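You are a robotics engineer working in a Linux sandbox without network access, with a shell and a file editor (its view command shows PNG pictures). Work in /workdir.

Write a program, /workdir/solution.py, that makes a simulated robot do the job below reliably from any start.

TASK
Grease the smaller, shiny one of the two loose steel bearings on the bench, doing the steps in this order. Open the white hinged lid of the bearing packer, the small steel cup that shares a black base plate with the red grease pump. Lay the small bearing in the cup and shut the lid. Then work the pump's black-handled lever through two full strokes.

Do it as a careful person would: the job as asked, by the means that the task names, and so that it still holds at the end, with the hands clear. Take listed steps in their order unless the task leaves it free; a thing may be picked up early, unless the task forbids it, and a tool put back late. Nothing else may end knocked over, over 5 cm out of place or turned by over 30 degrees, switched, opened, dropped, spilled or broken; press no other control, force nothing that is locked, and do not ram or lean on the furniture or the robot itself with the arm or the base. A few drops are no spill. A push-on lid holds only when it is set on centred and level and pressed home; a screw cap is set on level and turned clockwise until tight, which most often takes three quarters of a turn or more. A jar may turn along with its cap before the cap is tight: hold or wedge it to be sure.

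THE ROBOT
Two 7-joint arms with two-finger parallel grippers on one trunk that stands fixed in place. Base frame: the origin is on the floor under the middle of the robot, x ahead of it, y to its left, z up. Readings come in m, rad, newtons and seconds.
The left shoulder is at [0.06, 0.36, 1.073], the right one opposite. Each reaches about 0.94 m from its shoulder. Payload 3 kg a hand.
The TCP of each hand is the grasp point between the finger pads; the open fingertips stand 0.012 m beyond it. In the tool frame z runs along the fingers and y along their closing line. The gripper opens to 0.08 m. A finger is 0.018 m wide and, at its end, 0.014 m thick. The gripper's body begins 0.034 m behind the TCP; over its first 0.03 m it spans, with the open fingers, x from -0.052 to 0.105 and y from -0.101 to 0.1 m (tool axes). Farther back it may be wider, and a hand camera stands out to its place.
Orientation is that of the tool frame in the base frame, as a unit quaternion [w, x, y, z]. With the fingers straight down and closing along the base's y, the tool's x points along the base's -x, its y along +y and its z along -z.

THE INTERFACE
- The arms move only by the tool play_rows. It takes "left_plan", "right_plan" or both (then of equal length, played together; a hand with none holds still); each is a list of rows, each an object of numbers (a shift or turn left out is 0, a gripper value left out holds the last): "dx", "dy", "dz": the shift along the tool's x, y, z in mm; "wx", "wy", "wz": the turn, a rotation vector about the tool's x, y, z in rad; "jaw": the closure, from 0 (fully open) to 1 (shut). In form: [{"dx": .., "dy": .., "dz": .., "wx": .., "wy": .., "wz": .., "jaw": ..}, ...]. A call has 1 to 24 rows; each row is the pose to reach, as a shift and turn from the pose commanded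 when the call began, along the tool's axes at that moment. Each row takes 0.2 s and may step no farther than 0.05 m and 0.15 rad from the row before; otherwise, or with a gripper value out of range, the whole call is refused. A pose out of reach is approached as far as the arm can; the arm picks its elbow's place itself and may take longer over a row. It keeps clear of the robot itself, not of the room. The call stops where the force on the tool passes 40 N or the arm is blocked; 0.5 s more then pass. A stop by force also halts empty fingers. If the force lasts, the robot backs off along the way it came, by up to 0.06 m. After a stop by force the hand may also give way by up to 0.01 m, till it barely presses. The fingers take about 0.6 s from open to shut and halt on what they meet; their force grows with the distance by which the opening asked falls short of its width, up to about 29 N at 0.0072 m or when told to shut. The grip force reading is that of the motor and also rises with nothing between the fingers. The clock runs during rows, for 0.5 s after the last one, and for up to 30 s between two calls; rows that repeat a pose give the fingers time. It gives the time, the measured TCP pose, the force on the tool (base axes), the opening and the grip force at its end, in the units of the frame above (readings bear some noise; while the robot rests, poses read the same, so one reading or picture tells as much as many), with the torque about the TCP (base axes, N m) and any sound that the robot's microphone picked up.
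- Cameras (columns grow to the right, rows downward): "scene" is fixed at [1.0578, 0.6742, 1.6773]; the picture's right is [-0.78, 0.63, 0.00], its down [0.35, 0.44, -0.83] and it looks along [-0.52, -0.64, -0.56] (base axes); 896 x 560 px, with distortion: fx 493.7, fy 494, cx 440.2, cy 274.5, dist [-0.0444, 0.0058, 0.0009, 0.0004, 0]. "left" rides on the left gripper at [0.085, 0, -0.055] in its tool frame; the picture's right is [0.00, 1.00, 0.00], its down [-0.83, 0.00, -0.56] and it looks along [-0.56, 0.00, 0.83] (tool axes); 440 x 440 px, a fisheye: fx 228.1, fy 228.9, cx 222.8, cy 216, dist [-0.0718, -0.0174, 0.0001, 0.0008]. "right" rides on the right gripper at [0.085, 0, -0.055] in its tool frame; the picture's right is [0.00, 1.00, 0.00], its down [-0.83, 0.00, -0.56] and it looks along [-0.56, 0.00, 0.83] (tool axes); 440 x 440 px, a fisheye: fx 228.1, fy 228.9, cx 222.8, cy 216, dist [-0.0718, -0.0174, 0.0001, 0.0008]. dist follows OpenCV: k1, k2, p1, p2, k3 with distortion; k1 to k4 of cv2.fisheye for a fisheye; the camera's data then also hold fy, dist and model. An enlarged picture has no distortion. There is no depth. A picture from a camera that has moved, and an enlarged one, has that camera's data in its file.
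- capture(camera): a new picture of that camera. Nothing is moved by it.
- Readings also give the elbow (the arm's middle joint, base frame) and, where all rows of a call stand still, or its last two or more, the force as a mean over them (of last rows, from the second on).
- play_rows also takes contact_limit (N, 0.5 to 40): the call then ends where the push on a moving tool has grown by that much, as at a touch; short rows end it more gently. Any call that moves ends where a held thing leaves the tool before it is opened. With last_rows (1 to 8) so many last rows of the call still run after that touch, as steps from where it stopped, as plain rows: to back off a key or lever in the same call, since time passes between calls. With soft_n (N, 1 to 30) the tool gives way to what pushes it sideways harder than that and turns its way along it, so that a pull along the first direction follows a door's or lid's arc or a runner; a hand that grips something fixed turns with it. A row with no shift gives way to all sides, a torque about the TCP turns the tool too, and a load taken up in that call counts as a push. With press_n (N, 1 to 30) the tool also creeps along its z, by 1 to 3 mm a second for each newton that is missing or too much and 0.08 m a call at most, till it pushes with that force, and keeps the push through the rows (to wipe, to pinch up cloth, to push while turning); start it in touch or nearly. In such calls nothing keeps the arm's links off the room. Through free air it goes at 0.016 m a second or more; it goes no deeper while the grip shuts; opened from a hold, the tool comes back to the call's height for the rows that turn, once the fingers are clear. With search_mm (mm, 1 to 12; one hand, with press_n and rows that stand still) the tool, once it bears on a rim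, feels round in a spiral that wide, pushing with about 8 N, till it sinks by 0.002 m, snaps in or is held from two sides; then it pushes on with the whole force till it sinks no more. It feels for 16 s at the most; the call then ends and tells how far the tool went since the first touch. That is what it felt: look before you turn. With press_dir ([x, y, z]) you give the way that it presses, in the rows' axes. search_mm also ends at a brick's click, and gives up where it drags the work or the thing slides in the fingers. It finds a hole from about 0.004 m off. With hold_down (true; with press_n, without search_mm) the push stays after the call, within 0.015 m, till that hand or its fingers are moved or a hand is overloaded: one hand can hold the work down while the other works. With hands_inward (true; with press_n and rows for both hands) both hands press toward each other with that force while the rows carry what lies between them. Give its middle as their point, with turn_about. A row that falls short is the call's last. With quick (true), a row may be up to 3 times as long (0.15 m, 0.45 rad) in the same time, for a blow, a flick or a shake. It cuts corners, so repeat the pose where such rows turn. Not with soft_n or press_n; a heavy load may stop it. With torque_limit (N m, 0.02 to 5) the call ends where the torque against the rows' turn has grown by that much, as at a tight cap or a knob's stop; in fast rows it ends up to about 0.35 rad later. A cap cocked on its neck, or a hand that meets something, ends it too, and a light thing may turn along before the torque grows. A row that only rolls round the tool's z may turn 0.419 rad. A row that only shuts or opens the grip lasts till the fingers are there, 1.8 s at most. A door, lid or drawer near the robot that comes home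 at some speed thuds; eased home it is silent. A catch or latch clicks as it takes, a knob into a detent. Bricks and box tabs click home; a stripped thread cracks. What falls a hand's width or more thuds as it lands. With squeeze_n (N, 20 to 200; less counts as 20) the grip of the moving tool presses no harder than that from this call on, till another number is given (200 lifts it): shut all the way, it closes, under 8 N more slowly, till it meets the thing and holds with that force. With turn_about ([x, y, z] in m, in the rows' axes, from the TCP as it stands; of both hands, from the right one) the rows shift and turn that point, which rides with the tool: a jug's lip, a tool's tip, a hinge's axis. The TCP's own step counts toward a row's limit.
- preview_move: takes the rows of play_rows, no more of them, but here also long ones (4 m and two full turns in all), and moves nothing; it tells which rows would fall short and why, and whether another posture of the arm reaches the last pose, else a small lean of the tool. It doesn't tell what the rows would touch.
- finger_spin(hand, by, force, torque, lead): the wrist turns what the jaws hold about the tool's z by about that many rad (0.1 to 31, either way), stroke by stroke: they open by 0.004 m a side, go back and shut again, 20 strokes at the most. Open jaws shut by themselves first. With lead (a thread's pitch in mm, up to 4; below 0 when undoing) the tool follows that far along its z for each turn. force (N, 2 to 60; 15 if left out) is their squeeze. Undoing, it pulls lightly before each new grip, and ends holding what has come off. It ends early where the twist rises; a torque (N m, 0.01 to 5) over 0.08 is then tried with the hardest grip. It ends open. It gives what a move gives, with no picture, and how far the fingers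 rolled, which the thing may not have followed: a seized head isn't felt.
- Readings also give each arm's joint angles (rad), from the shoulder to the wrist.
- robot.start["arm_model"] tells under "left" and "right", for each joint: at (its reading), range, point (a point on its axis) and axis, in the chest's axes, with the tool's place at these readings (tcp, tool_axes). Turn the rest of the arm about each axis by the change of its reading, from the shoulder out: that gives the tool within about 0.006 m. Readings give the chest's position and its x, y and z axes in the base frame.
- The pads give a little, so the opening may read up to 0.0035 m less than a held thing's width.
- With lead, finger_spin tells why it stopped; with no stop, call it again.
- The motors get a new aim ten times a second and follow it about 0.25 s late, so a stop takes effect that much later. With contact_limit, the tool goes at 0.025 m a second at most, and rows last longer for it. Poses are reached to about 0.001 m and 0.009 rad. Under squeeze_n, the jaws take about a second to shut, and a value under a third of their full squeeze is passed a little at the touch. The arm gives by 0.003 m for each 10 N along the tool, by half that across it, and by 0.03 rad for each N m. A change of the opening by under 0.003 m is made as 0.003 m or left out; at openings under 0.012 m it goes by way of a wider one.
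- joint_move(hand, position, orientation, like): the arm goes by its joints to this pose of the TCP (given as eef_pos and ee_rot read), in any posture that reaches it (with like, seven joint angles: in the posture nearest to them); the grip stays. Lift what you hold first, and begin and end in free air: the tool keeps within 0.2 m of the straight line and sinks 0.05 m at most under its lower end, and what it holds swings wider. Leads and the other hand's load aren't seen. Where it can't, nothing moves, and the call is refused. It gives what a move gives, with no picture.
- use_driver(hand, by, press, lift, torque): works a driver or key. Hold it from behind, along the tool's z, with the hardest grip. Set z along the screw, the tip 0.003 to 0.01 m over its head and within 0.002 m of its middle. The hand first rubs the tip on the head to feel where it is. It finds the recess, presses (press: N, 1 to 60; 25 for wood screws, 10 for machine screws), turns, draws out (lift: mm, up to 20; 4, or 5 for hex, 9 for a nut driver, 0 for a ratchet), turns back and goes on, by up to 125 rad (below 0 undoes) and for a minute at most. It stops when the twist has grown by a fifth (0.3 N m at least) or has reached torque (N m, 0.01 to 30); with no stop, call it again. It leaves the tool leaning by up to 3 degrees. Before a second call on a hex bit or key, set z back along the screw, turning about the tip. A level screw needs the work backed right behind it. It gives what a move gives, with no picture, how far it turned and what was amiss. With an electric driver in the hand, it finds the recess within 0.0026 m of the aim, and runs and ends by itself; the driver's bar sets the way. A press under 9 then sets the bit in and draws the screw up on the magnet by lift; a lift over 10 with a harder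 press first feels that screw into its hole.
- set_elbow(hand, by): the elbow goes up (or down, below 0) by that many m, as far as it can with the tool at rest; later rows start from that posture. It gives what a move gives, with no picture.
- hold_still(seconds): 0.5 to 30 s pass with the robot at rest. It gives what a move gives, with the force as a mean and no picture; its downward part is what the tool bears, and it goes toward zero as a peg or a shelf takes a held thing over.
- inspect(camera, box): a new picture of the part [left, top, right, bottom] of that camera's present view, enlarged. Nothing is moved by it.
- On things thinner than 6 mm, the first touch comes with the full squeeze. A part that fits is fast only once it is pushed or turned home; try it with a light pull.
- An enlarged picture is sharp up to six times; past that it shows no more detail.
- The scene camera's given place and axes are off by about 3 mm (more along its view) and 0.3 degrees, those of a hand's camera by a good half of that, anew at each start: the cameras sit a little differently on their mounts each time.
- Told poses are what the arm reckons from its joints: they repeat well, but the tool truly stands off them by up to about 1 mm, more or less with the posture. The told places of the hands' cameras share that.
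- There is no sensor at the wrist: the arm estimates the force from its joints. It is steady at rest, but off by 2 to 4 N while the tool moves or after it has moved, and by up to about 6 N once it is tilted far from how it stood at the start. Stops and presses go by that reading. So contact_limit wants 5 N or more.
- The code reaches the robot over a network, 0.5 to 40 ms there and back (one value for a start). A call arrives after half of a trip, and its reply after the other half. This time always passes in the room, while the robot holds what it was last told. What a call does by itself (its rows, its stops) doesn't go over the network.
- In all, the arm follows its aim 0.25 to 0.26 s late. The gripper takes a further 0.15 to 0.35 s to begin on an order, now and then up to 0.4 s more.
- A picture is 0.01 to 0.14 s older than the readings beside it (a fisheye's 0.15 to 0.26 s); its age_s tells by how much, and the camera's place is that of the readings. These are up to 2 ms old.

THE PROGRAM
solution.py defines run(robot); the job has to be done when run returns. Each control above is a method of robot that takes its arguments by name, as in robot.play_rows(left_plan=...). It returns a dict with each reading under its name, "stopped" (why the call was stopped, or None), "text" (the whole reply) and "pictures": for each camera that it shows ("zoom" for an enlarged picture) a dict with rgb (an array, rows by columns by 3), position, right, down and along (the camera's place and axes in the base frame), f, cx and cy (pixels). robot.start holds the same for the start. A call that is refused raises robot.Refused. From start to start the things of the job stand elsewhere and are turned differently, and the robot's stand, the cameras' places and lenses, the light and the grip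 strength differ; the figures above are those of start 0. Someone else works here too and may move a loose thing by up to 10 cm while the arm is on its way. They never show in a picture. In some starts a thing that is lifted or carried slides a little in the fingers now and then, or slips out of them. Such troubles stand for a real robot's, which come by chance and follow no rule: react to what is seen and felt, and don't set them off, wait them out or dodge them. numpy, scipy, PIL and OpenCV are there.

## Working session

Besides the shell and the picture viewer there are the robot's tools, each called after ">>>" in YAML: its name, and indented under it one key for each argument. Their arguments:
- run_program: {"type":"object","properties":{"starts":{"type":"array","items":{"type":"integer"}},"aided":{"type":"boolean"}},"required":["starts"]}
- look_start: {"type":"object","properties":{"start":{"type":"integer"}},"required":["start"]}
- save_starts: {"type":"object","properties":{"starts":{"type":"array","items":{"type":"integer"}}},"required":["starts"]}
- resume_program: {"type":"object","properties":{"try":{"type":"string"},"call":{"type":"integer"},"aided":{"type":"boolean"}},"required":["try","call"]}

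Start 0 reads:
t: 0.0
left_eef_pos: [0.4337, 0.2172, 1.4028]
left_ee_rot: [0.0, 0.0, 1.0, 0.0]
left_ft_force: [0.0, 0.0, 0.0]
left_wrist_torque: [0.0, 0.0, 0.0]
left_grip_width: 0.08
left_grip_force: 0.2
left_joint angles: [0.15, -0.319, 0.154, 1.529, 0.052, 1.927, 0.314]
left_elbow: [0.037, 0.3511, 1.3989]
right_eef_pos: [0.398, -0.1003, 1.4031]
right_ee_rot: [0.001, -0.001, 1.0, 0.001]
right_ft_force: [0.0, 0.0, 0.0]
right_wrist_torque: [0.0, 0.0, 0.0]
right_grip_width: 0.08
right_grip_force: 0.0
right_joint angles: [0.415, -0.241, 0.185, 1.454, 0.047, 1.925, 0.613]
right_elbow: [0.0571, -0.345, 1.3991]
chest position: [0.0, -0.0, 1.073]
chest axes: [[1.0, 0.0004, 0.0], [-0.0004, 1.0, 0.0], [0.0, 0.0, 1.0]]
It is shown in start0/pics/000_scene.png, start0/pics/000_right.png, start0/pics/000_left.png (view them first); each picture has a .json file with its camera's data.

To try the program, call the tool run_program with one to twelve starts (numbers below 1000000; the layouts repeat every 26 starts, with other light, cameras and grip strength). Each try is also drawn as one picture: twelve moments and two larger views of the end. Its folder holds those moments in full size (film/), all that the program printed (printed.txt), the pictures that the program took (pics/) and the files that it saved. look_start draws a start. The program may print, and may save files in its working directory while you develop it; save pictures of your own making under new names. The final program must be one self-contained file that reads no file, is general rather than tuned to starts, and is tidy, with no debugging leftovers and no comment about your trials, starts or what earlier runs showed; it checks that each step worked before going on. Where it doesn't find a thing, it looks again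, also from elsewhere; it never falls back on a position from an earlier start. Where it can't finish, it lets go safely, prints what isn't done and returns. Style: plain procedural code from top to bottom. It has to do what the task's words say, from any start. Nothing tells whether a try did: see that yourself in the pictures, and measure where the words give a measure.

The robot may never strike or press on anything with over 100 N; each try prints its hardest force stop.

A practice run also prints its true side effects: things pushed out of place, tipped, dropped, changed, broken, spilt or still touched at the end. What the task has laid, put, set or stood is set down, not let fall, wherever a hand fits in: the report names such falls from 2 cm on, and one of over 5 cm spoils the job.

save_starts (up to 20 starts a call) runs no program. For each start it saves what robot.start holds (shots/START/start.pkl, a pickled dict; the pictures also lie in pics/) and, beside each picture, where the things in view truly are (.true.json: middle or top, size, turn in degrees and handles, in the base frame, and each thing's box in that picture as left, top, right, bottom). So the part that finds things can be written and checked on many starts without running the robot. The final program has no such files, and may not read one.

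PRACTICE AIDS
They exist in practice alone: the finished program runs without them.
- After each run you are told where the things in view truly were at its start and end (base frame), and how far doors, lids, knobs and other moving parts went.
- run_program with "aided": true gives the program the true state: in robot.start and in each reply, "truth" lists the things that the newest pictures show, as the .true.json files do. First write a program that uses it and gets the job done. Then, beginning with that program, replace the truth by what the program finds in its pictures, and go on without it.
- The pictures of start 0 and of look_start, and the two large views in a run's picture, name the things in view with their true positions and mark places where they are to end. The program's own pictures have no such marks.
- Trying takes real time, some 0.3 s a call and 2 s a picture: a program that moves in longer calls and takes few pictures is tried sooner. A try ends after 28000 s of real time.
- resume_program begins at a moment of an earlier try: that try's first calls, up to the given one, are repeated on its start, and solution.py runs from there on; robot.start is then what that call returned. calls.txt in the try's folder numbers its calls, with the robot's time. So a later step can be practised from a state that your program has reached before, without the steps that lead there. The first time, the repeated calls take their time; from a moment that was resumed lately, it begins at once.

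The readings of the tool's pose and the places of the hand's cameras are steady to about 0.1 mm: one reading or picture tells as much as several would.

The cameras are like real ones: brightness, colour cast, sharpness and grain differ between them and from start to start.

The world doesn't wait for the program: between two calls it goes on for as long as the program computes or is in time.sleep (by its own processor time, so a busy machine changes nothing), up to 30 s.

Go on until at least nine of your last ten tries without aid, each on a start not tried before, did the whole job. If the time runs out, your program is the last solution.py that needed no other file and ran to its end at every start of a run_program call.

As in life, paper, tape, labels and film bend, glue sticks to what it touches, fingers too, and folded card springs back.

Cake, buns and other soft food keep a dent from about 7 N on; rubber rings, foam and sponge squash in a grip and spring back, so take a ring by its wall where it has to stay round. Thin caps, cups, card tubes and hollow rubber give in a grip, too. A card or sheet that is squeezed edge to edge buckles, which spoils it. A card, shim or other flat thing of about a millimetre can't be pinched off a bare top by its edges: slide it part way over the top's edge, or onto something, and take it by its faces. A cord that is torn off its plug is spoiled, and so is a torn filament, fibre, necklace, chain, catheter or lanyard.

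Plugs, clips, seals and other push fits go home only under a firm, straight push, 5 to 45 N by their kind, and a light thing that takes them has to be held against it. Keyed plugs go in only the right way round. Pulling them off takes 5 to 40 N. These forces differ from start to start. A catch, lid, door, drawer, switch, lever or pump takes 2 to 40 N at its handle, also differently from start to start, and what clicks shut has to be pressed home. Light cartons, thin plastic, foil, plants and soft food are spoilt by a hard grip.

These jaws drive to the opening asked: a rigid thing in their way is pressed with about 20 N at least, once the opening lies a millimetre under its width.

```bash
cd /workdir; ls -laR . | head -50; cat start0/pics/*.json; nproc; python3 -c "import cv2, scipy, numpy; print(cv2.__version__, scipy.__version__, numpy.__version__)"; python3 --version; pip list 2>/dev/null | head -50
```

```text
.:
total 16
drwxr-xr-x  4 agent agent 4096 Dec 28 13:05 .
drwxr-xr-x 22 root  root  4096 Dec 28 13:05 ..
drwxr-xr-x  2 agent agent 4096 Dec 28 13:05 pics
drwxr-xr-x  3 agent agent 4096 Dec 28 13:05 start0

./pics:
total 8
drwxr-xr-x 2 agent agent 4096 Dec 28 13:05 .
drwxr-xr-x 4 agent agent 4096 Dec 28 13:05 ..

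./start0:
total 12
drwxr-xr-x 3 agent agent 4096 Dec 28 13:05 .
drwxr-xr-x 4 agent agent 4096 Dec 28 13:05 ..
drwxr-xr-x 2 agent agent 4096 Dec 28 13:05 pics

./start0/pics:
total 1388
drwxr-xr-x 2 agent agent   4096 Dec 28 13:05 .
drwxr-xr-x 3 agent agent   4096 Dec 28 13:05 ..
-rw-r--r-- 1 agent agent    271 Jan  1  1970 000_left.json
-rw-r--r-- 1 agent agent 272786 Jan  1  1970 000_left.png
-rw-r--r-- 1 agent agent    272 Jan  1  1970 000_right.json
-rw-r--r-- 1 agent agent 262989 Jan  1  1970 000_right.png
-rw-r--r-- 1 agent agent    274 Jan  1  1970 000_scene.json
-rw-r--r-- 1 agent agent 858064 Jan  1  1970 000_scene.png
{"position": [0.348, 0.2163, 1.4586], "right": [-0.0002, 1.0, -0.0011], "down": [0.827, 0.0007, 0.5622], "along": [0.5622, -0.0009, -0.827], "f": 228.1, "cx": 222.8, "cy": 216.0, "fy": 228.9, "dist": [-0.0718, -0.0174, 0.0001, 0.0008], "model": "fisheye", "age_s": 0.242}{"position": [0.3124, -0.1005, 1.4576], "right": [-0.0007, 1.0, -0.0002], "down": [0.8262, 0.0007, 0.5634], "along": [0.5634, 0.0002, -0.8262], "f": 228.1, "cx": 222.8, "cy": 216.0, "fy": 228.9, "dist": [-0.0718, -0.0174, 0.0001, 0.0008], "model": "fisheye", "age_s": 0.2}{"position": [1.0578, 0.6742, 1.6773], "right": [-0.7769, 0.6296, 0.0], "down": [0.353, 0.4357, -0.828], "along": [-0.5213, -0.6433, -0.5608], "f": 493.7, "cx": 440.2, "cy": 274.5, "fy": 494.0, "dist": [-0.0444, 0.0058, 0.0009, 0.0004, 0], "model": "radial", "age_s": 0.041}2
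4.12.0 1.16.1 2.3.5
Python 3.13.15
```

View /workdir/start0/pics/000_scene.png

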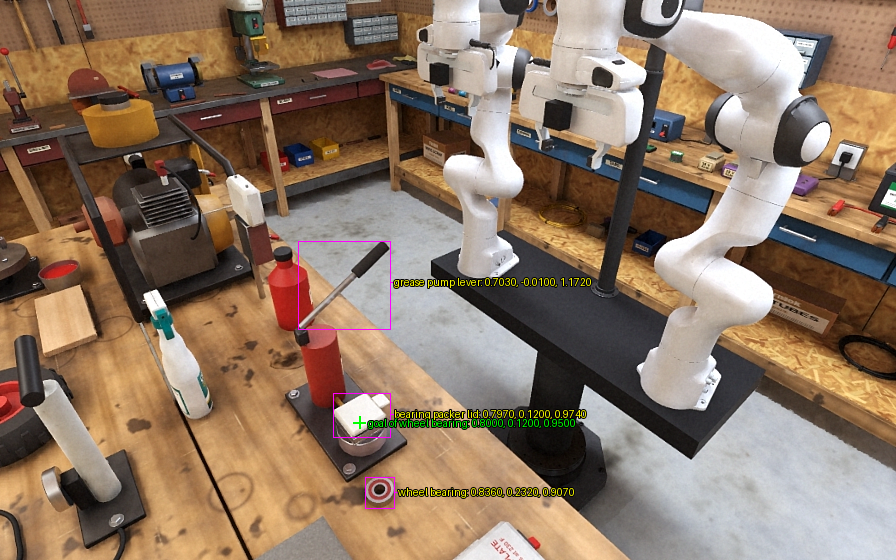

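View /workdir/start0/pics/000_right.png

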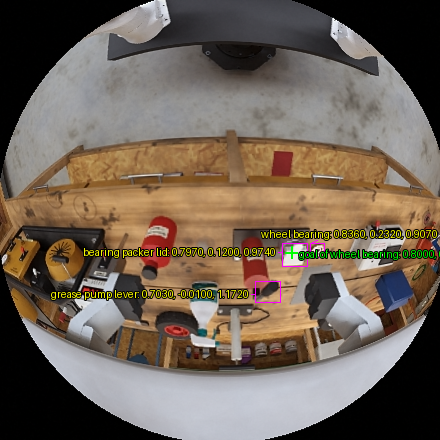

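View /workdir/start0/pics/000_left.png

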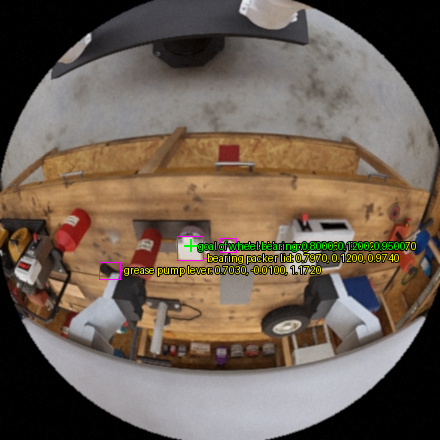

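>>> save_starts:
  starts: [0,1,2,3,4,5,6,7,8,9,10,11,12]

```text
shots/0: start.pkl, pics/000_scene.true.json, pics/000_right.true.json, pics/000_left.true.json
shots/1: start.pkl, pics/000_scene.true.json, pics/000_right.true.json, pics/000_left.true.json
shots/2: start.pkl, pics/000_scene.true.json, pics/000_right.true.json, pics/000_left.true.json
shots/3: start.pkl, pics/000_scene.true.json, pics/000_right.true.json, pics/000_left.true.json
shots/4: start.pkl, pics/000_scene.true.json, pics/000_right.true.json, pics/000_left.true.json
shots/5: start.pkl, pics/000_scene.true.json, pics/000_right.true.json, pics/000_left.true.json
shots/6: start.pkl, pics/000_scene.true.json, pics/000_right.true.json, pics/000_left.true.json
shots/7: start.pkl, pics/000_scene.true.json, pics/000_right.true.json, pics/000_left.true.json
shots/8: start.pkl, pics/000_scene.true.json, pics/000_right.true.json, pics/000_left.true.json
shots/9: start.pkl, pics/000_scene.true.json, pics/000_right.true.json, pics/000_left.true.json
shots/10: start.pkl, pics/000_scene.true.json, pics/000_right.true.json, pics/000_left.true.json
shots/11: start.pkl, pics/000_scene.true.json, pics/000_right.true.json, pics/000_left.true.json
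shots/12: start.pkl, pics/000_scene.true.json, pics/000_right.true.json, pics/000_left.true.json
```

```bash
cd /workdir; ls -R shots/0; for f in shots/0/pics/*.true.json; do echo $f; cat $f; echo; done; python3 -c "
import pickle
d=pickle.load(open('shots/0/start.pkl','rb'))
for k,v in d.items():
    if k=='pictures':
        for c,p in v.items(): print(c,{a:(b if a!='rgb' else b.shape) for a,b in p.items()})
    else: print(k,repr(v))
"
for i in $(seq 0 12); do echo $i; cat shots/$i/pics/000_scene.true.json; echo; done
```

```text
shots/0:
pics
start.pkl

shots/0/pics:
000_left.json
000_left.png
000_left.true.json
000_right.json
000_right.png
000_right.true.json
000_scene.json
000_scene.png
000_scene.true.json
shots/0/pics/000_left.true.json
{"time_s": 0.0, "things": [{"name": "bearing packer lid", "centre": [0.797, 0.12, 0.974], "handles": [[0.752, 0.12, 0.977]], "moves": "turns", "axis": [0.0, 1.0, 0.0], "pivot": [0.842, 0.12, 0.972], "now": -0.0, "shut_open": [0.0, 105.0], "box": [177, 236, 203, 260]}, {"name": "wheel bearing", "centre": [0.836, 0.232, 0.907], "size": [0.048, 0.048, 0.014], "yaw": 126.0, "tilt": 0, "foot_top_z": [0.9, 0.914], "box": [220, 238, 236, 252]}, {"name": "packer cup", "top": [0.8, 0.12, 0.95], "size": [0.06, 0.06], "yaw": -90.0}, {"name": "grease pump lever", "centre": [0.703, -0.01, 1.172], "handles": [[0.675, -0.01, 1.187]], "moves": "turns", "axis": [0.0, -1.0, 0.0], "pivot": [0.83, -0.01, 1.105], "now": -0.0, "shut_open": [0.0, 30.0], "box": [99, 262, 120, 279]}]}
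shots/0/pics/000_right.true.json
{"time_s": 0.0, "things": [{"name": "bearing packer lid", "centre": [0.797, 0.12, 0.974], "handles": [[0.752, 0.12, 0.977]], "moves": "turns", "axis": [0.0, 1.0, 0.0], "pivot": [0.842, 0.12, 0.972], "now": -0.0, "shut_open": [0.0, 105.0], "box": [282, 243, 307, 266]}, {"name": "wheel bearing", "centre": [0.836, 0.232, 0.907], "size": [0.048, 0.048, 0.014], "yaw": 126.0, "tilt": 0, "foot_top_z": [0.9, 0.914], "box": [310, 243, 324, 257]}, {"name": "packer cup", "top": [0.8, 0.12, 0.95], "size": [0.06, 0.06], "yaw": -90.0}, {"name": "grease pump lever", "centre": [0.703, -0.01, 1.172], "handles": [[0.675, -0.01, 1.187]], "moves": "turns", "axis": [0.0, -1.0, 0.0], "pivot": [0.83, -0.01, 1.105], "now": -0.0, "shut_open": [0.0, 30.0], "box": [255, 281, 280, 302]}]}
shots/0/pics/000_scene.true.json
{"time_s": 0.0, "things": [{"name": "bearing packer lid", "centre": [0.797, 0.12, 0.974], "handles": [[0.752, 0.12, 0.977]], "moves": "turns", "axis": [0.0, 1.0, 0.0], "pivot": [0.842, 0.12, 0.972], "now": -0.0, "shut_open": [0.0, 105.0], "box": [333, 393, 390, 437]}, {"name": "wheel bearing", "centre": [0.836, 0.232, 0.907], "size": [0.048, 0.048, 0.014], "yaw": 126.0, "tilt": 0, "foot_top_z": [0.9, 0.914], "box": [365, 477, 394, 508]}, {"name": "packer cup", "top": [0.8, 0.12, 0.95], "size": [0.06, 0.06], "yaw": -90.0}, {"name": "grease pump lever", "centre": [0.703, -0.01, 1.172], "handles": [[0.675, -0.01, 1.187]], "moves": "turns", "axis": [0.0, -1.0, 0.0], "pivot": [0.83, -0.01, 1.105], "now": -0.0, "shut_open": [0.0, 30.0], "box": [298, 241, 390, 329]}]}
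stopped None
text 't: 0.0\nleft_eef_pos: [0.4337, 0.2172, 1.4028]\nleft_ee_rot: [0.0, 0.0, 1.0, 0.0]\nleft_ft_force: [0.0, 0.0, 0.0]\nleft_wrist_torque: [0.0, 0.0, 0.0]\nleft_grip_width: 0.08\nleft_grip_force: 0.2\nleft_joint angles: [0.15, -0.319, 0.154, 1.529, 0.052, 1.927, 0.314]\nleft_elbow: [0.037, 0.3511, 1.3989]\nright_eef_pos: [0.398, -0.1003, 1.4031]\nright_ee_rot: [0.001, -0.001, 1.0, 0.001]\nright_ft_force: [0.0, 0.0, 0.0]\nright_wrist_torque: [0.0, 0.0, 0.0]\nright_grip_width: 0.08\nright_grip_force: 0.0\nright_joint angles: [0.415, -0.241, 0.185, 1.454, 0.047, 1.925, 0.613]\nright_elbow: [0.0571, -0.345, 1.3991]\nchest position: [0.0, -0.0, 1.073]\nchest axes: [[1.0, 0.0004, 0.0], [-0.0004, 1.0, 0.0], [0.0, 0.0, 1.0]]'
t 0.0
left_eef_pos [0.4337, 0.2172, 1.4028]
left_ee_rot [0.0, 0.0, 1.0, 0.0]
left_ft_force [0.0, 0.0, 0.0]
left_wrist_torque [0.0, 0.0, 0.0]
left_grip_width 0.08
left_grip_force 0.2
left_joint angles [0.15, -0.319, 0.154, 1.529, 0.052, 1.927, 0.314]
left_elbow [0.037, 0.3511, 1.3989]
right_eef_pos [0.398, -0.1003, 1.4031]
right_ee_rot [0.001, -0.001, 1.0, 0.001]
right_ft_force [0.0, 0.0, 0.0]
right_wrist_torque [0.0, 0.0, 0.0]
right_grip_width 0.08
right_grip_force 0.0
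right_joint angles [0.415, -0.241, 0.185, 1.454, 0.047, 1.925, 0.613]
right_elbow [0.0571, -0.345, 1.3991]
chest position [0.0, -0.0, 1.073]
chest axes [[1.0, 0.0004, 0.0], [-0.0004, 1.0, 0.0], [0.0, 0.0, 1.0]]
scene {'position': array([1.0578, 0.6742, 1.6773]), 'right': array([-0.7769,  0.6296,  0.    ]), 'down': array([ 0.353 ,  0.4357, -0.828 ]), 'along': array([-0.5213, -0.6433, -0.5608]), 'f': 493.7, 'cx': 440.2, 'cy': 274.5, 'fy': 494.0, 'dist': array([-0.0444,  0.0058,  0.0009,  0.0004,  0.    ]), 'model': 'radial', 'age_s': 0.041, 'rgb': (560, 896, 3)}
right {'position': array([ 0.3124, -0.1005,  1.4576]), 'right': array([-7.e-04,  1.e+00, -2.e-04]), 'down': array([8.262e-01, 7.000e-04, 5.634e-01]), 'along': array([ 5.634e-01,  2.000e-04, -8.262e-01]), 'f': 228.1, 'cx': 222.8, 'cy': 216.0, 'fy': 228.9, 'dist': array([-0.0718, -0.0174,  0.0001,  0.0008]), 'model': 'fisheye', 'age_s': 0.2, 'rgb': (440, 440, 3)}
left {'position': array([0.348 , 0.2163, 1.4586]), 'right': array([-2.0e-04,  1.0e+00, -1.1e-03]), 'down': array([8.270e-01, 7.000e-04, 5.622e-01]), 'along': array([ 0.5622, -0.0009, -0.827 ]), 'f': 228.1, 'cx': 222.8, 'cy': 216.0, 'fy': 228.9, 'dist': array([-0.0718, -0.0174,  0.0001,  0.0008]), 'model': 'fisheye', 'age_s': 0.242, 'rgb': (440, 440, 3)}
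arm_model {'left': {'at': [0.14975, -0.31887, 0.15429, 1.52961, 0.05149, 1.92737, 0.31451], 'range': [[-2.86234, 2.86234], [-1.72788, 1.72788], [-2.86234, 2.86234], [0.10472, 3.03687], [-2.86234, 2.86234], [-0.57596, 3.12414], [-3.64774, 2.07694]], 'point': [[0.06, 0.36, 0.0], [0.06, 0.36, 0.0], [-0.038, 0.3748, 0.3001], [0.0367, 0.3507, 0.3256], [0.3503, 0.2442, 0.5368], [0.3503, 0.2442, 0.5368], [0.4339, 0.217, 0.4297]], 'axis': [[0.0, 0.0, -1.0], [0.1493, 0.9888, 0.0], [0.3101, -0.0468, -0.9496], [0.2918, 0.9553, 0.0482], [-0.8913, 0.2899, -0.3487], [0.3093, 0.951, -0.0001], [0.0003, 0.0, 1.0]], 'slides': [False, False, False, False, False, False, False], 'tcp': [0.4339, 0.217, 0.3297], 'tool_axes': [[-1.0, 0.0, 0.0003], [0.0, 1.0, 0.0], [-0.0003, 0.0, -1.0]]}, 'right': {'at': [0.41556, -0.24173, 0.1857, 1.45299, 0.0473, 1.92423, 0.61174], 'range': [[-2.86234, 2.86234], [-1.72788, 1.72788], [-2.86234, 2.86234], [0.10472, 3.03687], [-2.86234, 2.86234], [-0.57596, 3.12414], [-3.64774, 2.07694]], 'point': [[0.06, -0.36, 0.0], [0.06, -0.36, 0.0], [-0.0092, -0.3905, 0.3068], [0.0567, -0.3448, 0.3262], [0.3256, -0.1511, 0.537], [0.3256, -0.1511, 0.537], [0.3978, -0.1004, 0.4301]], 'axis': [[0.0, 0.0, 1.0], [-0.4038, 0.9149, 0.0], [-0.219, -0.0966, 0.9709], [-0.5608, 0.8268, -0.0442], [0.7672, 0.539, 0.3476], [-0.5749, 0.8182, 0.0001], [0.0012, 0.001, -1.0]], 'slides': [False, False, False, False, False, False, False], 'tcp': [0.3979, -0.1003, 0.3301], 'tool_axes': [[-1.0, -0.0007, -0.0012], [-0.0007, 1.0, 0.001], [0.0012, 0.001, -1.0]]}}
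0
{"time_s": 0.0, "things": [{"name": "bearing packer lid", "centre": [0.797, 0.12, 0.974], "handles": [[0.752, 0.12, 0.977]], "moves": "turns", "axis": [0.0, 1.0, 0.0], "pivot": [0.842, 0.12, 0.972], "now": -0.0, "shut_open": [0.0, 105.0], "box": [333, 393, 390, 437]}, {"name": "wheel bearing", "centre": [0.836, 0.232, 0.907], "size": [0.048, 0.048, 0.014], "yaw": 126.0, "tilt": 0, "foot_top_z": [0.9, 0.914], "box": [365, 477, 394, 508]}, {"name": "packer cup", "top": [0.8, 0.12, 0.95], "size": [0.06, 0.06], "yaw": -90.0}, {"name": "grease pump lever", "centre": [0.703, -0.01, 1.172], "handles": [[0.675, -0.01, 1.187]], "moves": "turns", "axis": [0.0, -1.0, 0.0], "pivot": [0.83, -0.01, 1.105], "now": -0.0, "shut_open": [0.0, 30.0], "box": [298, 241, 390, 329]}]}
1
{"time_s": 0.0, "things": [{"name": "bearing packer lid", "centre": [0.747, 0.02, 0.974], "handles": [[0.702, 0.02, 0.977]], "moves": "turns", "axis": [0.0, 1.0, 0.0], "pivot": [0.792, 0.02, 0.972], "now": -0.0, "shut_open": [0.0, 105.0], "box": [522, 428, 584, 482]}, {"name": "wheel bearing", "centre": [0.768, 0.117, 0.907], "size": [0.048, 0.048, 0.014], "yaw": -18.0, "tilt": 0, "foot_top_z": [0.9, 0.914], "box": [573, 427, 601, 455]}, {"name": "packer cup", "top": [0.75, 0.02, 0.95], "size": [0.06, 0.06], "yaw": -90.0}, {"name": "grease pump lever", "centre": [0.653, -0.11, 1.172], "handles": [[0.625, -0.11, 1.187]], "moves": "turns", "axis": [0.0, -1.0, 0.0], "pivot": [0.78, -0.11, 1.105], "now": -0.0, "shut_open": [0.0, 30.0], "box": [422, 361, 541, 487]}]}
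2
{"time_s": 0.0, "things": [{"name": "bearing packer lid", "centre": [0.797, 0.07, 0.974], "handles": [[0.752, 0.07, 0.977]], "moves": "turns", "axis": [0.0, 1.0, 0.0], "pivot": [0.842, 0.07, 0.972], "now": -0.0, "shut_open": [0.0, 105.0], "box": [326, 378, 379, 425]}, {"name": "wheel bearing", "centre": [0.793, 0.28, 0.907], "size": [0.048, 0.048, 0.014], "yaw": 163.0, "tilt": 0, "foot_top_z": [0.9, 0.914], "box": [420, 474, 446, 504]}, {"name": "packer cup", "top": [0.8, 0.07, 0.95], "size": [0.06, 0.06], "yaw": -90.0}, {"name": "grease pump lever", "centre": [0.703, -0.06, 1.172], "handles": [[0.675, -0.06, 1.187]], "moves": "turns", "axis": [0.0, -1.0, 0.0], "pivot": [0.83, -0.06, 1.105], "now": -0.0, "shut_open": [0.0, 30.0], "box": [282, 237, 363, 332]}]}
3
{"time_s": 0.0, "things": [{"name": "bearing packer lid", "centre": [0.747, 0.02, 0.974], "handles": [[0.702, 0.02, 0.977]], "moves": "turns", "axis": [0.0, 1.0, 0.0], "pivot": [0.792, 0.02, 0.972], "now": -0.0, "shut_open": [0.0, 105.0], "box": [297, 367, 348, 407]}, {"name": "wheel bearing", "centre": [0.779, 0.182, 0.907], "size": [0.048, 0.048, 0.014], "yaw": 87.0, "tilt": 0, "foot_top_z": [0.9, 0.914], "box": [308, 470, 337, 499]}, {"name": "packer cup", "top": [0.75, 0.02, 0.95], "size": [0.06, 0.06], "yaw": -90.0}, {"name": "grease pump lever", "centre": [0.653, -0.11, 1.172], "handles": [[0.625, -0.11, 1.187]], "moves": "turns", "axis": [0.0, -1.0, 0.0], "pivot": [0.78, -0.11, 1.105], "now": -0.0, "shut_open": [0.0, 30.0], "box": [278, 232, 374, 299]}, {"name": "fuel bottle cap", "centre": [0.69, -0.39, 1.089], "size": [0.041, 0.041, 0.018], "yaw": -90.0, "tilt": 0, "foot_top_z": [1.08, 1.098], "box": [297, 202, 316, 218]}]}
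4
{"time_s": 0.0, "things": [{"name": "bearing packer lid", "centre": [0.747, 0.07, 0.974], "handles": [[0.702, 0.07, 0.977]], "moves": "turns", "axis": [0.0, 1.0, 0.0], "pivot": [0.792, 0.07, 0.972], "now": -0.0, "shut_open": [0.0, 105.0], "box": [366, 345, 412, 383]}, {"name": "wheel bearing", "centre": [0.851, 0.325, 0.907], "size": [0.048, 0.048, 0.014], "yaw": 85.0, "tilt": 0, "foot_top_z": [0.9, 0.914], "box": [450, 473, 478, 503]}, {"name": "packer cup", "top": [0.75, 0.07, 0.95], "size": [0.06, 0.06], "yaw": -90.0}, {"name": "grease pump lever", "centre": [0.653, -0.06, 1.172], "handles": [[0.625, -0.06, 1.187]], "moves": "turns", "axis": [0.0, -1.0, 0.0], "pivot": [0.78, -0.06, 1.105], "now": -0.0, "shut_open": [0.0, 30.0], "box": [324, 215, 389, 303]}]}
5
{"time_s": 0.0, "things": [{"name": "bearing packer lid", "centre": [0.847, 0.12, 0.974], "handles": [[0.802, 0.12, 0.977]], "moves": "turns", "axis": [0.0, 1.0, 0.0], "pivot": [0.892, 0.12, 0.972], "now": -0.0, "shut_open": [0.0, 105.0], "box": [346, 445, 406, 508]}, {"name": "wheel bearing", "centre": [0.678, 0.093, 0.907], "size": [0.048, 0.048, 0.014], "yaw": 61.0, "tilt": 0, "foot_top_z": [0.9, 0.914], "box": [406, 402, 432, 428]}, {"name": "packer cup", "top": [0.85, 0.12, 0.95], "size": [0.06, 0.06], "yaw": -90.0}, {"name": "grease pump lever", "centre": [0.753, -0.01, 1.172], "handles": [[0.725, -0.01, 1.187]], "moves": "turns", "axis": [0.0, -1.0, 0.0], "pivot": [0.88, -0.01, 1.105], "now": -0.0, "shut_open": [0.0, 30.0], "box": [281, 280, 361, 410]}]}
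6
{"time_s": 0.0, "things": [{"name": "bearing packer lid", "centre": [0.797, 0.12, 0.974], "handles": [[0.752, 0.12, 0.977]], "moves": "turns", "axis": [0.0, 1.0, 0.0], "pivot": [0.842, 0.12, 0.972], "now": -0.0, "shut_open": [0.0, 105.0], "box": [327, 354, 377, 395]}, {"name": "wheel bearing", "centre": [0.814, 0.328, 0.907], "size": [0.048, 0.048, 0.014], "yaw": 51.0, "tilt": 0, "foot_top_z": [0.9, 0.914], "box": [368, 468, 394, 496]}, {"name": "packer cup", "top": [0.8, 0.12, 0.95], "size": [0.06, 0.06], "yaw": -90.0}, {"name": "grease pump lever", "centre": [0.703, -0.01, 1.172], "handles": [[0.675, -0.01, 1.187]], "moves": "turns", "axis": [0.0, -1.0, 0.0], "pivot": [0.83, -0.01, 1.105], "now": -0.0, "shut_open": [0.0, 30.0], "box": [302, 225, 393, 296]}]}
7
{"time_s": 0.0, "things": [{"name": "bearing packer lid", "centre": [0.747, 0.07, 0.974], "handles": [[0.702, 0.07, 0.977]], "moves": "turns", "axis": [0.0, 1.0, 0.0], "pivot": [0.792, 0.07, 0.972], "now": -0.0, "shut_open": [0.0, 105.0], "box": [278, 420, 338, 459]}, {"name": "wheel bearing", "centre": [0.623, 0.102, 0.907], "size": [0.048, 0.048, 0.014], "yaw": -102.0, "tilt": 0, "foot_top_z": [0.9, 0.914], "box": [367, 460, 397, 490]}, {"name": "packer cup", "top": [0.75, 0.07, 0.95], "size": [0.06, 0.06], "yaw": -90.0}, {"name": "grease pump lever", "centre": [0.653, -0.06, 1.172], "handles": [[0.625, -0.06, 1.187]], "moves": "turns", "axis": [0.0, -1.0, 0.0], "pivot": [0.78, -0.06, 1.105], "now": -0.0, "shut_open": [0.0, 30.0], "box": [282, 269, 394, 331]}, {"name": "fuel bottle cap", "centre": [0.69, -0.34, 1.089], "size": [0.041, 0.041, 0.018], "yaw": -90.0, "tilt": 0, "foot_top_z": [1.08, 1.098], "box": [337, 239, 356, 256]}]}
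8
{"time_s": 0.0, "things": [{"name": "bearing packer lid", "centre": [0.747, 0.02, 0.974], "handles": [[0.702, 0.02, 0.977]], "moves": "turns", "axis": [0.0, 1.0, 0.0], "pivot": [0.792, 0.02, 0.972], "now": -0.0, "shut_open": [0.0, 105.0], "box": [428, 430, 483, 487]}, {"name": "wheel bearing", "centre": [0.722, 0.203, 0.907], "size": [0.048, 0.048, 0.014], "yaw": 15.0, "tilt": 0, "foot_top_z": [0.9, 0.914], "box": [536, 434, 565, 463]}, {"name": "packer cup", "top": [0.75, 0.02, 0.95], "size": [0.06, 0.06], "yaw": -90.0}, {"name": "grease pump lever", "centre": [0.653, -0.11, 1.172], "handles": [[0.625, -0.11, 1.187]], "moves": "turns", "axis": [0.0, -1.0, 0.0], "pivot": [0.78, -0.11, 1.105], "now": -0.0, "shut_open": [0.0, 30.0], "box": [336, 295, 373, 446]}]}
9
{"time_s": 0.0, "things": [{"name": "bearing packer lid", "centre": [0.747, 0.07, 0.974], "handles": [[0.702, 0.07, 0.977]], "moves": "turns", "axis": [0.0, 1.0, 0.0], "pivot": [0.792, 0.07, 0.972], "now": -0.0, "shut_open": [0.0, 105.0], "box": [445, 431, 495, 488]}, {"name": "wheel bearing", "centre": [0.817, 0.242, 0.907], "size": [0.048, 0.048, 0.014], "yaw": 9.0, "tilt": 0, "foot_top_z": [0.9, 0.914], "box": [552, 456, 578, 484]}, {"name": "packer cup", "top": [0.75, 0.07, 0.95], "size": [0.06, 0.06], "yaw": -90.0}, {"name": "grease pump lever", "centre": [0.653, -0.06, 1.172], "handles": [[0.625, -0.06, 1.187]], "moves": "turns", "axis": [0.0, -1.0, 0.0], "pivot": [0.78, -0.06, 1.105], "now": -0.0, "shut_open": [0.0, 30.0], "box": [351, 350, 408, 486]}]}
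10
{"time_s": 0.0, "things": [{"name": "bearing packer lid", "centre": [0.847, 0.07, 0.974], "handles": [[0.802, 0.07, 0.977]], "moves": "turns", "axis": [0.0, 1.0, 0.0], "pivot": [0.892, 0.07, 0.972], "now": -0.0, "shut_open": [0.0, 105.0], "box": [305, 385, 362, 427]}, {"name": "wheel bearing", "centre": [0.892, 0.198, 0.907], "size": [0.048, 0.048, 0.014], "yaw": 125.0, "tilt": 0, "foot_top_z": [0.9, 0.914], "box": [337, 474, 366, 504]}, {"name": "packer cup", "top": [0.85, 0.07, 0.95], "size": [0.06, 0.06], "yaw": -90.0}, {"name": "grease pump lever", "centre": [0.753, -0.06, 1.172], "handles": [[0.725, -0.06, 1.187]], "moves": "turns", "axis": [0.0, -1.0, 0.0], "pivot": [0.88, -0.06, 1.105], "now": -0.0, "shut_open": [0.0, 30.0], "box": [270, 237, 360, 323]}]}
11
{"time_s": 0.0, "things": [{"name": "bearing packer lid", "centre": [0.797, 0.07, 0.974], "handles": [[0.752, 0.07, 0.977]], "moves": "turns", "axis": [0.0, 1.0, 0.0], "pivot": [0.842, 0.07, 0.972], "now": -0.0, "shut_open": [0.0, 105.0], "box": [481, 430, 533, 487]}, {"name": "wheel bearing", "centre": [0.843, 0.206, 0.907], "size": [0.048, 0.048, 0.014], "yaw": 144.0, "tilt": 0, "foot_top_z": [0.9, 0.914], "box": [562, 449, 588, 477]}, {"name": "packer cup", "top": [0.8, 0.07, 0.95], "size": [0.06, 0.06], "yaw": -90.0}, {"name": "grease pump lever", "centre": [0.703, -0.06, 1.172], "handles": [[0.675, -0.06, 1.187]], "moves": "turns", "axis": [0.0, -1.0, 0.0], "pivot": [0.83, -0.06, 1.105], "now": -0.0, "shut_open": [0.0, 30.0], "box": [392, 348, 456, 482]}]}
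12
{"time_s": 0.0, "things": [{"name": "bearing packer lid", "centre": [0.847, 0.02, 0.974], "handles": [[0.802, 0.02, 0.977]], "moves": "turns", "axis": [0.0, 1.0, 0.0], "pivot": [0.892, 0.02, 0.972], "now": -0.0, "shut_open": [0.0, 105.0], "box": [388, 443, 439, 502]}, {"name": "wheel bearing", "centre": [0.693, 0.211, 0.907], "size": [0.048, 0.048, 0.014], "yaw": -155.0, "tilt": 0, "foot_top_z": [0.9, 0.914], "box": [526, 433, 551, 460]}, {"name": "packer cup", "top": [0.85, 0.02, 0.95], "size": [0.06, 0.06], "yaw": -90.0}, {"name": "grease pump lever", "centre": [0.753, -0.11, 1.172], "handles": [[0.725, -0.11, 1.187]], "moves": "turns", "axis": [0.0, -1.0, 0.0], "pivot": [0.88, -0.11, 1.105], "now": -0.0, "shut_open": [0.0, 30.0], "box": [321, 299, 376, 434]}]}
```

View /workdir/shots/0/pics/000_scene.png

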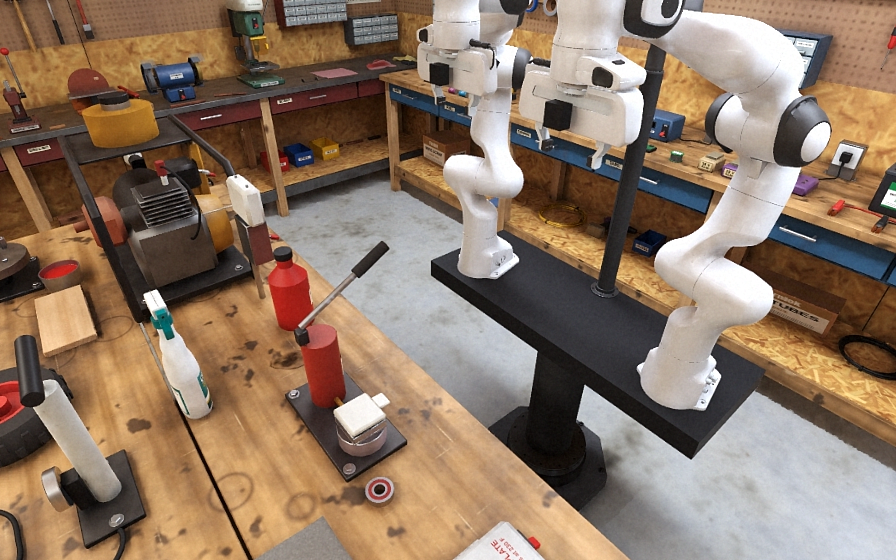

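>>> save_starts:
  starts: [13,14,15,16,17,18,19,20,21,22,23,24,25]

```text
shots/13: start.pkl, pics/000_scene.true.json, pics/000_right.true.json, pics/000_left.true.json
shots/14: start.pkl, pics/000_scene.true.json, pics/000_right.true.json, pics/000_left.true.json
shots/15: start.pkl, pics/000_scene.true.json, pics/000_right.true.json, pics/000_left.true.json
shots/16: start.pkl, pics/000_scene.true.json, pics/000_right.true.json, pics/000_left.true.json
shots/17: start.pkl, pics/000_scene.true.json, pics/000_right.true.json, pics/000_left.true.json
shots/18: start.pkl, pics/000_scene.true.json, pics/000_right.true.json, pics/000_left.true.json
shots/19: start.pkl, pics/000_scene.true.json, pics/000_right.true.json, pics/000_left.true.json
shots/20: start.pkl, pics/000_scene.true.json, pics/000_right.true.json, pics/000_left.true.json
shots/21: start.pkl, pics/000_scene.true.json, pics/000_right.true.json, pics/000_left.true.json
shots/22: start.pkl, pics/000_scene.true.json, pics/000_right.true.json, pics/000_left.true.json
shots/23: start.pkl, pics/000_scene.true.json, pics/000_right.true.json, pics/000_left.true.json
shots/24: start.pkl, pics/000_scene.true.json, pics/000_right.true.json, pics/000_left.true.json
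shots/25: start.pkl, pics/000_scene.true.json, pics/000_right.true.json, pics/000_left.true.json
```

```bash
cd /workdir; mkdir -p view; cat > mont.py <<'E'
import sys, cv2, numpy as np
def mont(ims, cols, labels=None):
    h=max(i.shape[0] for i in ims); w=max(i.shape[1] for i in ims)
    rows=(len(ims)+cols-1)//cols
    M=np.zeros((rows*h,cols*w,3),np.uint8)
    for k,i in enumerate(ims):
        r,c=divmod(k,cols)
        if i.ndim==2: i=cv2.cvtColor(i,cv2.COLOR_GRAY2BGR)
        M[r*h:r*h+i.shape[0],c*w:c*w+i.shape[1]]=i
        if labels: cv2.putText(M,str(labels[k]),(c*w+4,r*h+18),0,0.6,(0,255,255),2)
    return M
if __name__=='__main__':
    out,cols,scale=sys.argv[1],int(sys.argv[2]),float(sys.argv[3])
    fs=sys.argv[4:]
    ims=[cv2.resize(cv2.imread(f),None,fx=scale,fy=scale,interpolation=cv2.INTER_AREA if scale<1 else cv2.INTER_CUBIC) for f in fs]
    cv2.imwrite(out,mont(ims,cols,[f.replace('shots/','').replace('/pics','')[-22:-4] for f in fs]))
E
python3 mont.py view/a.png 2 1 shots/{1,2,3,4,5,7}/pics/000_scene.png
```

```text
(no output)
```

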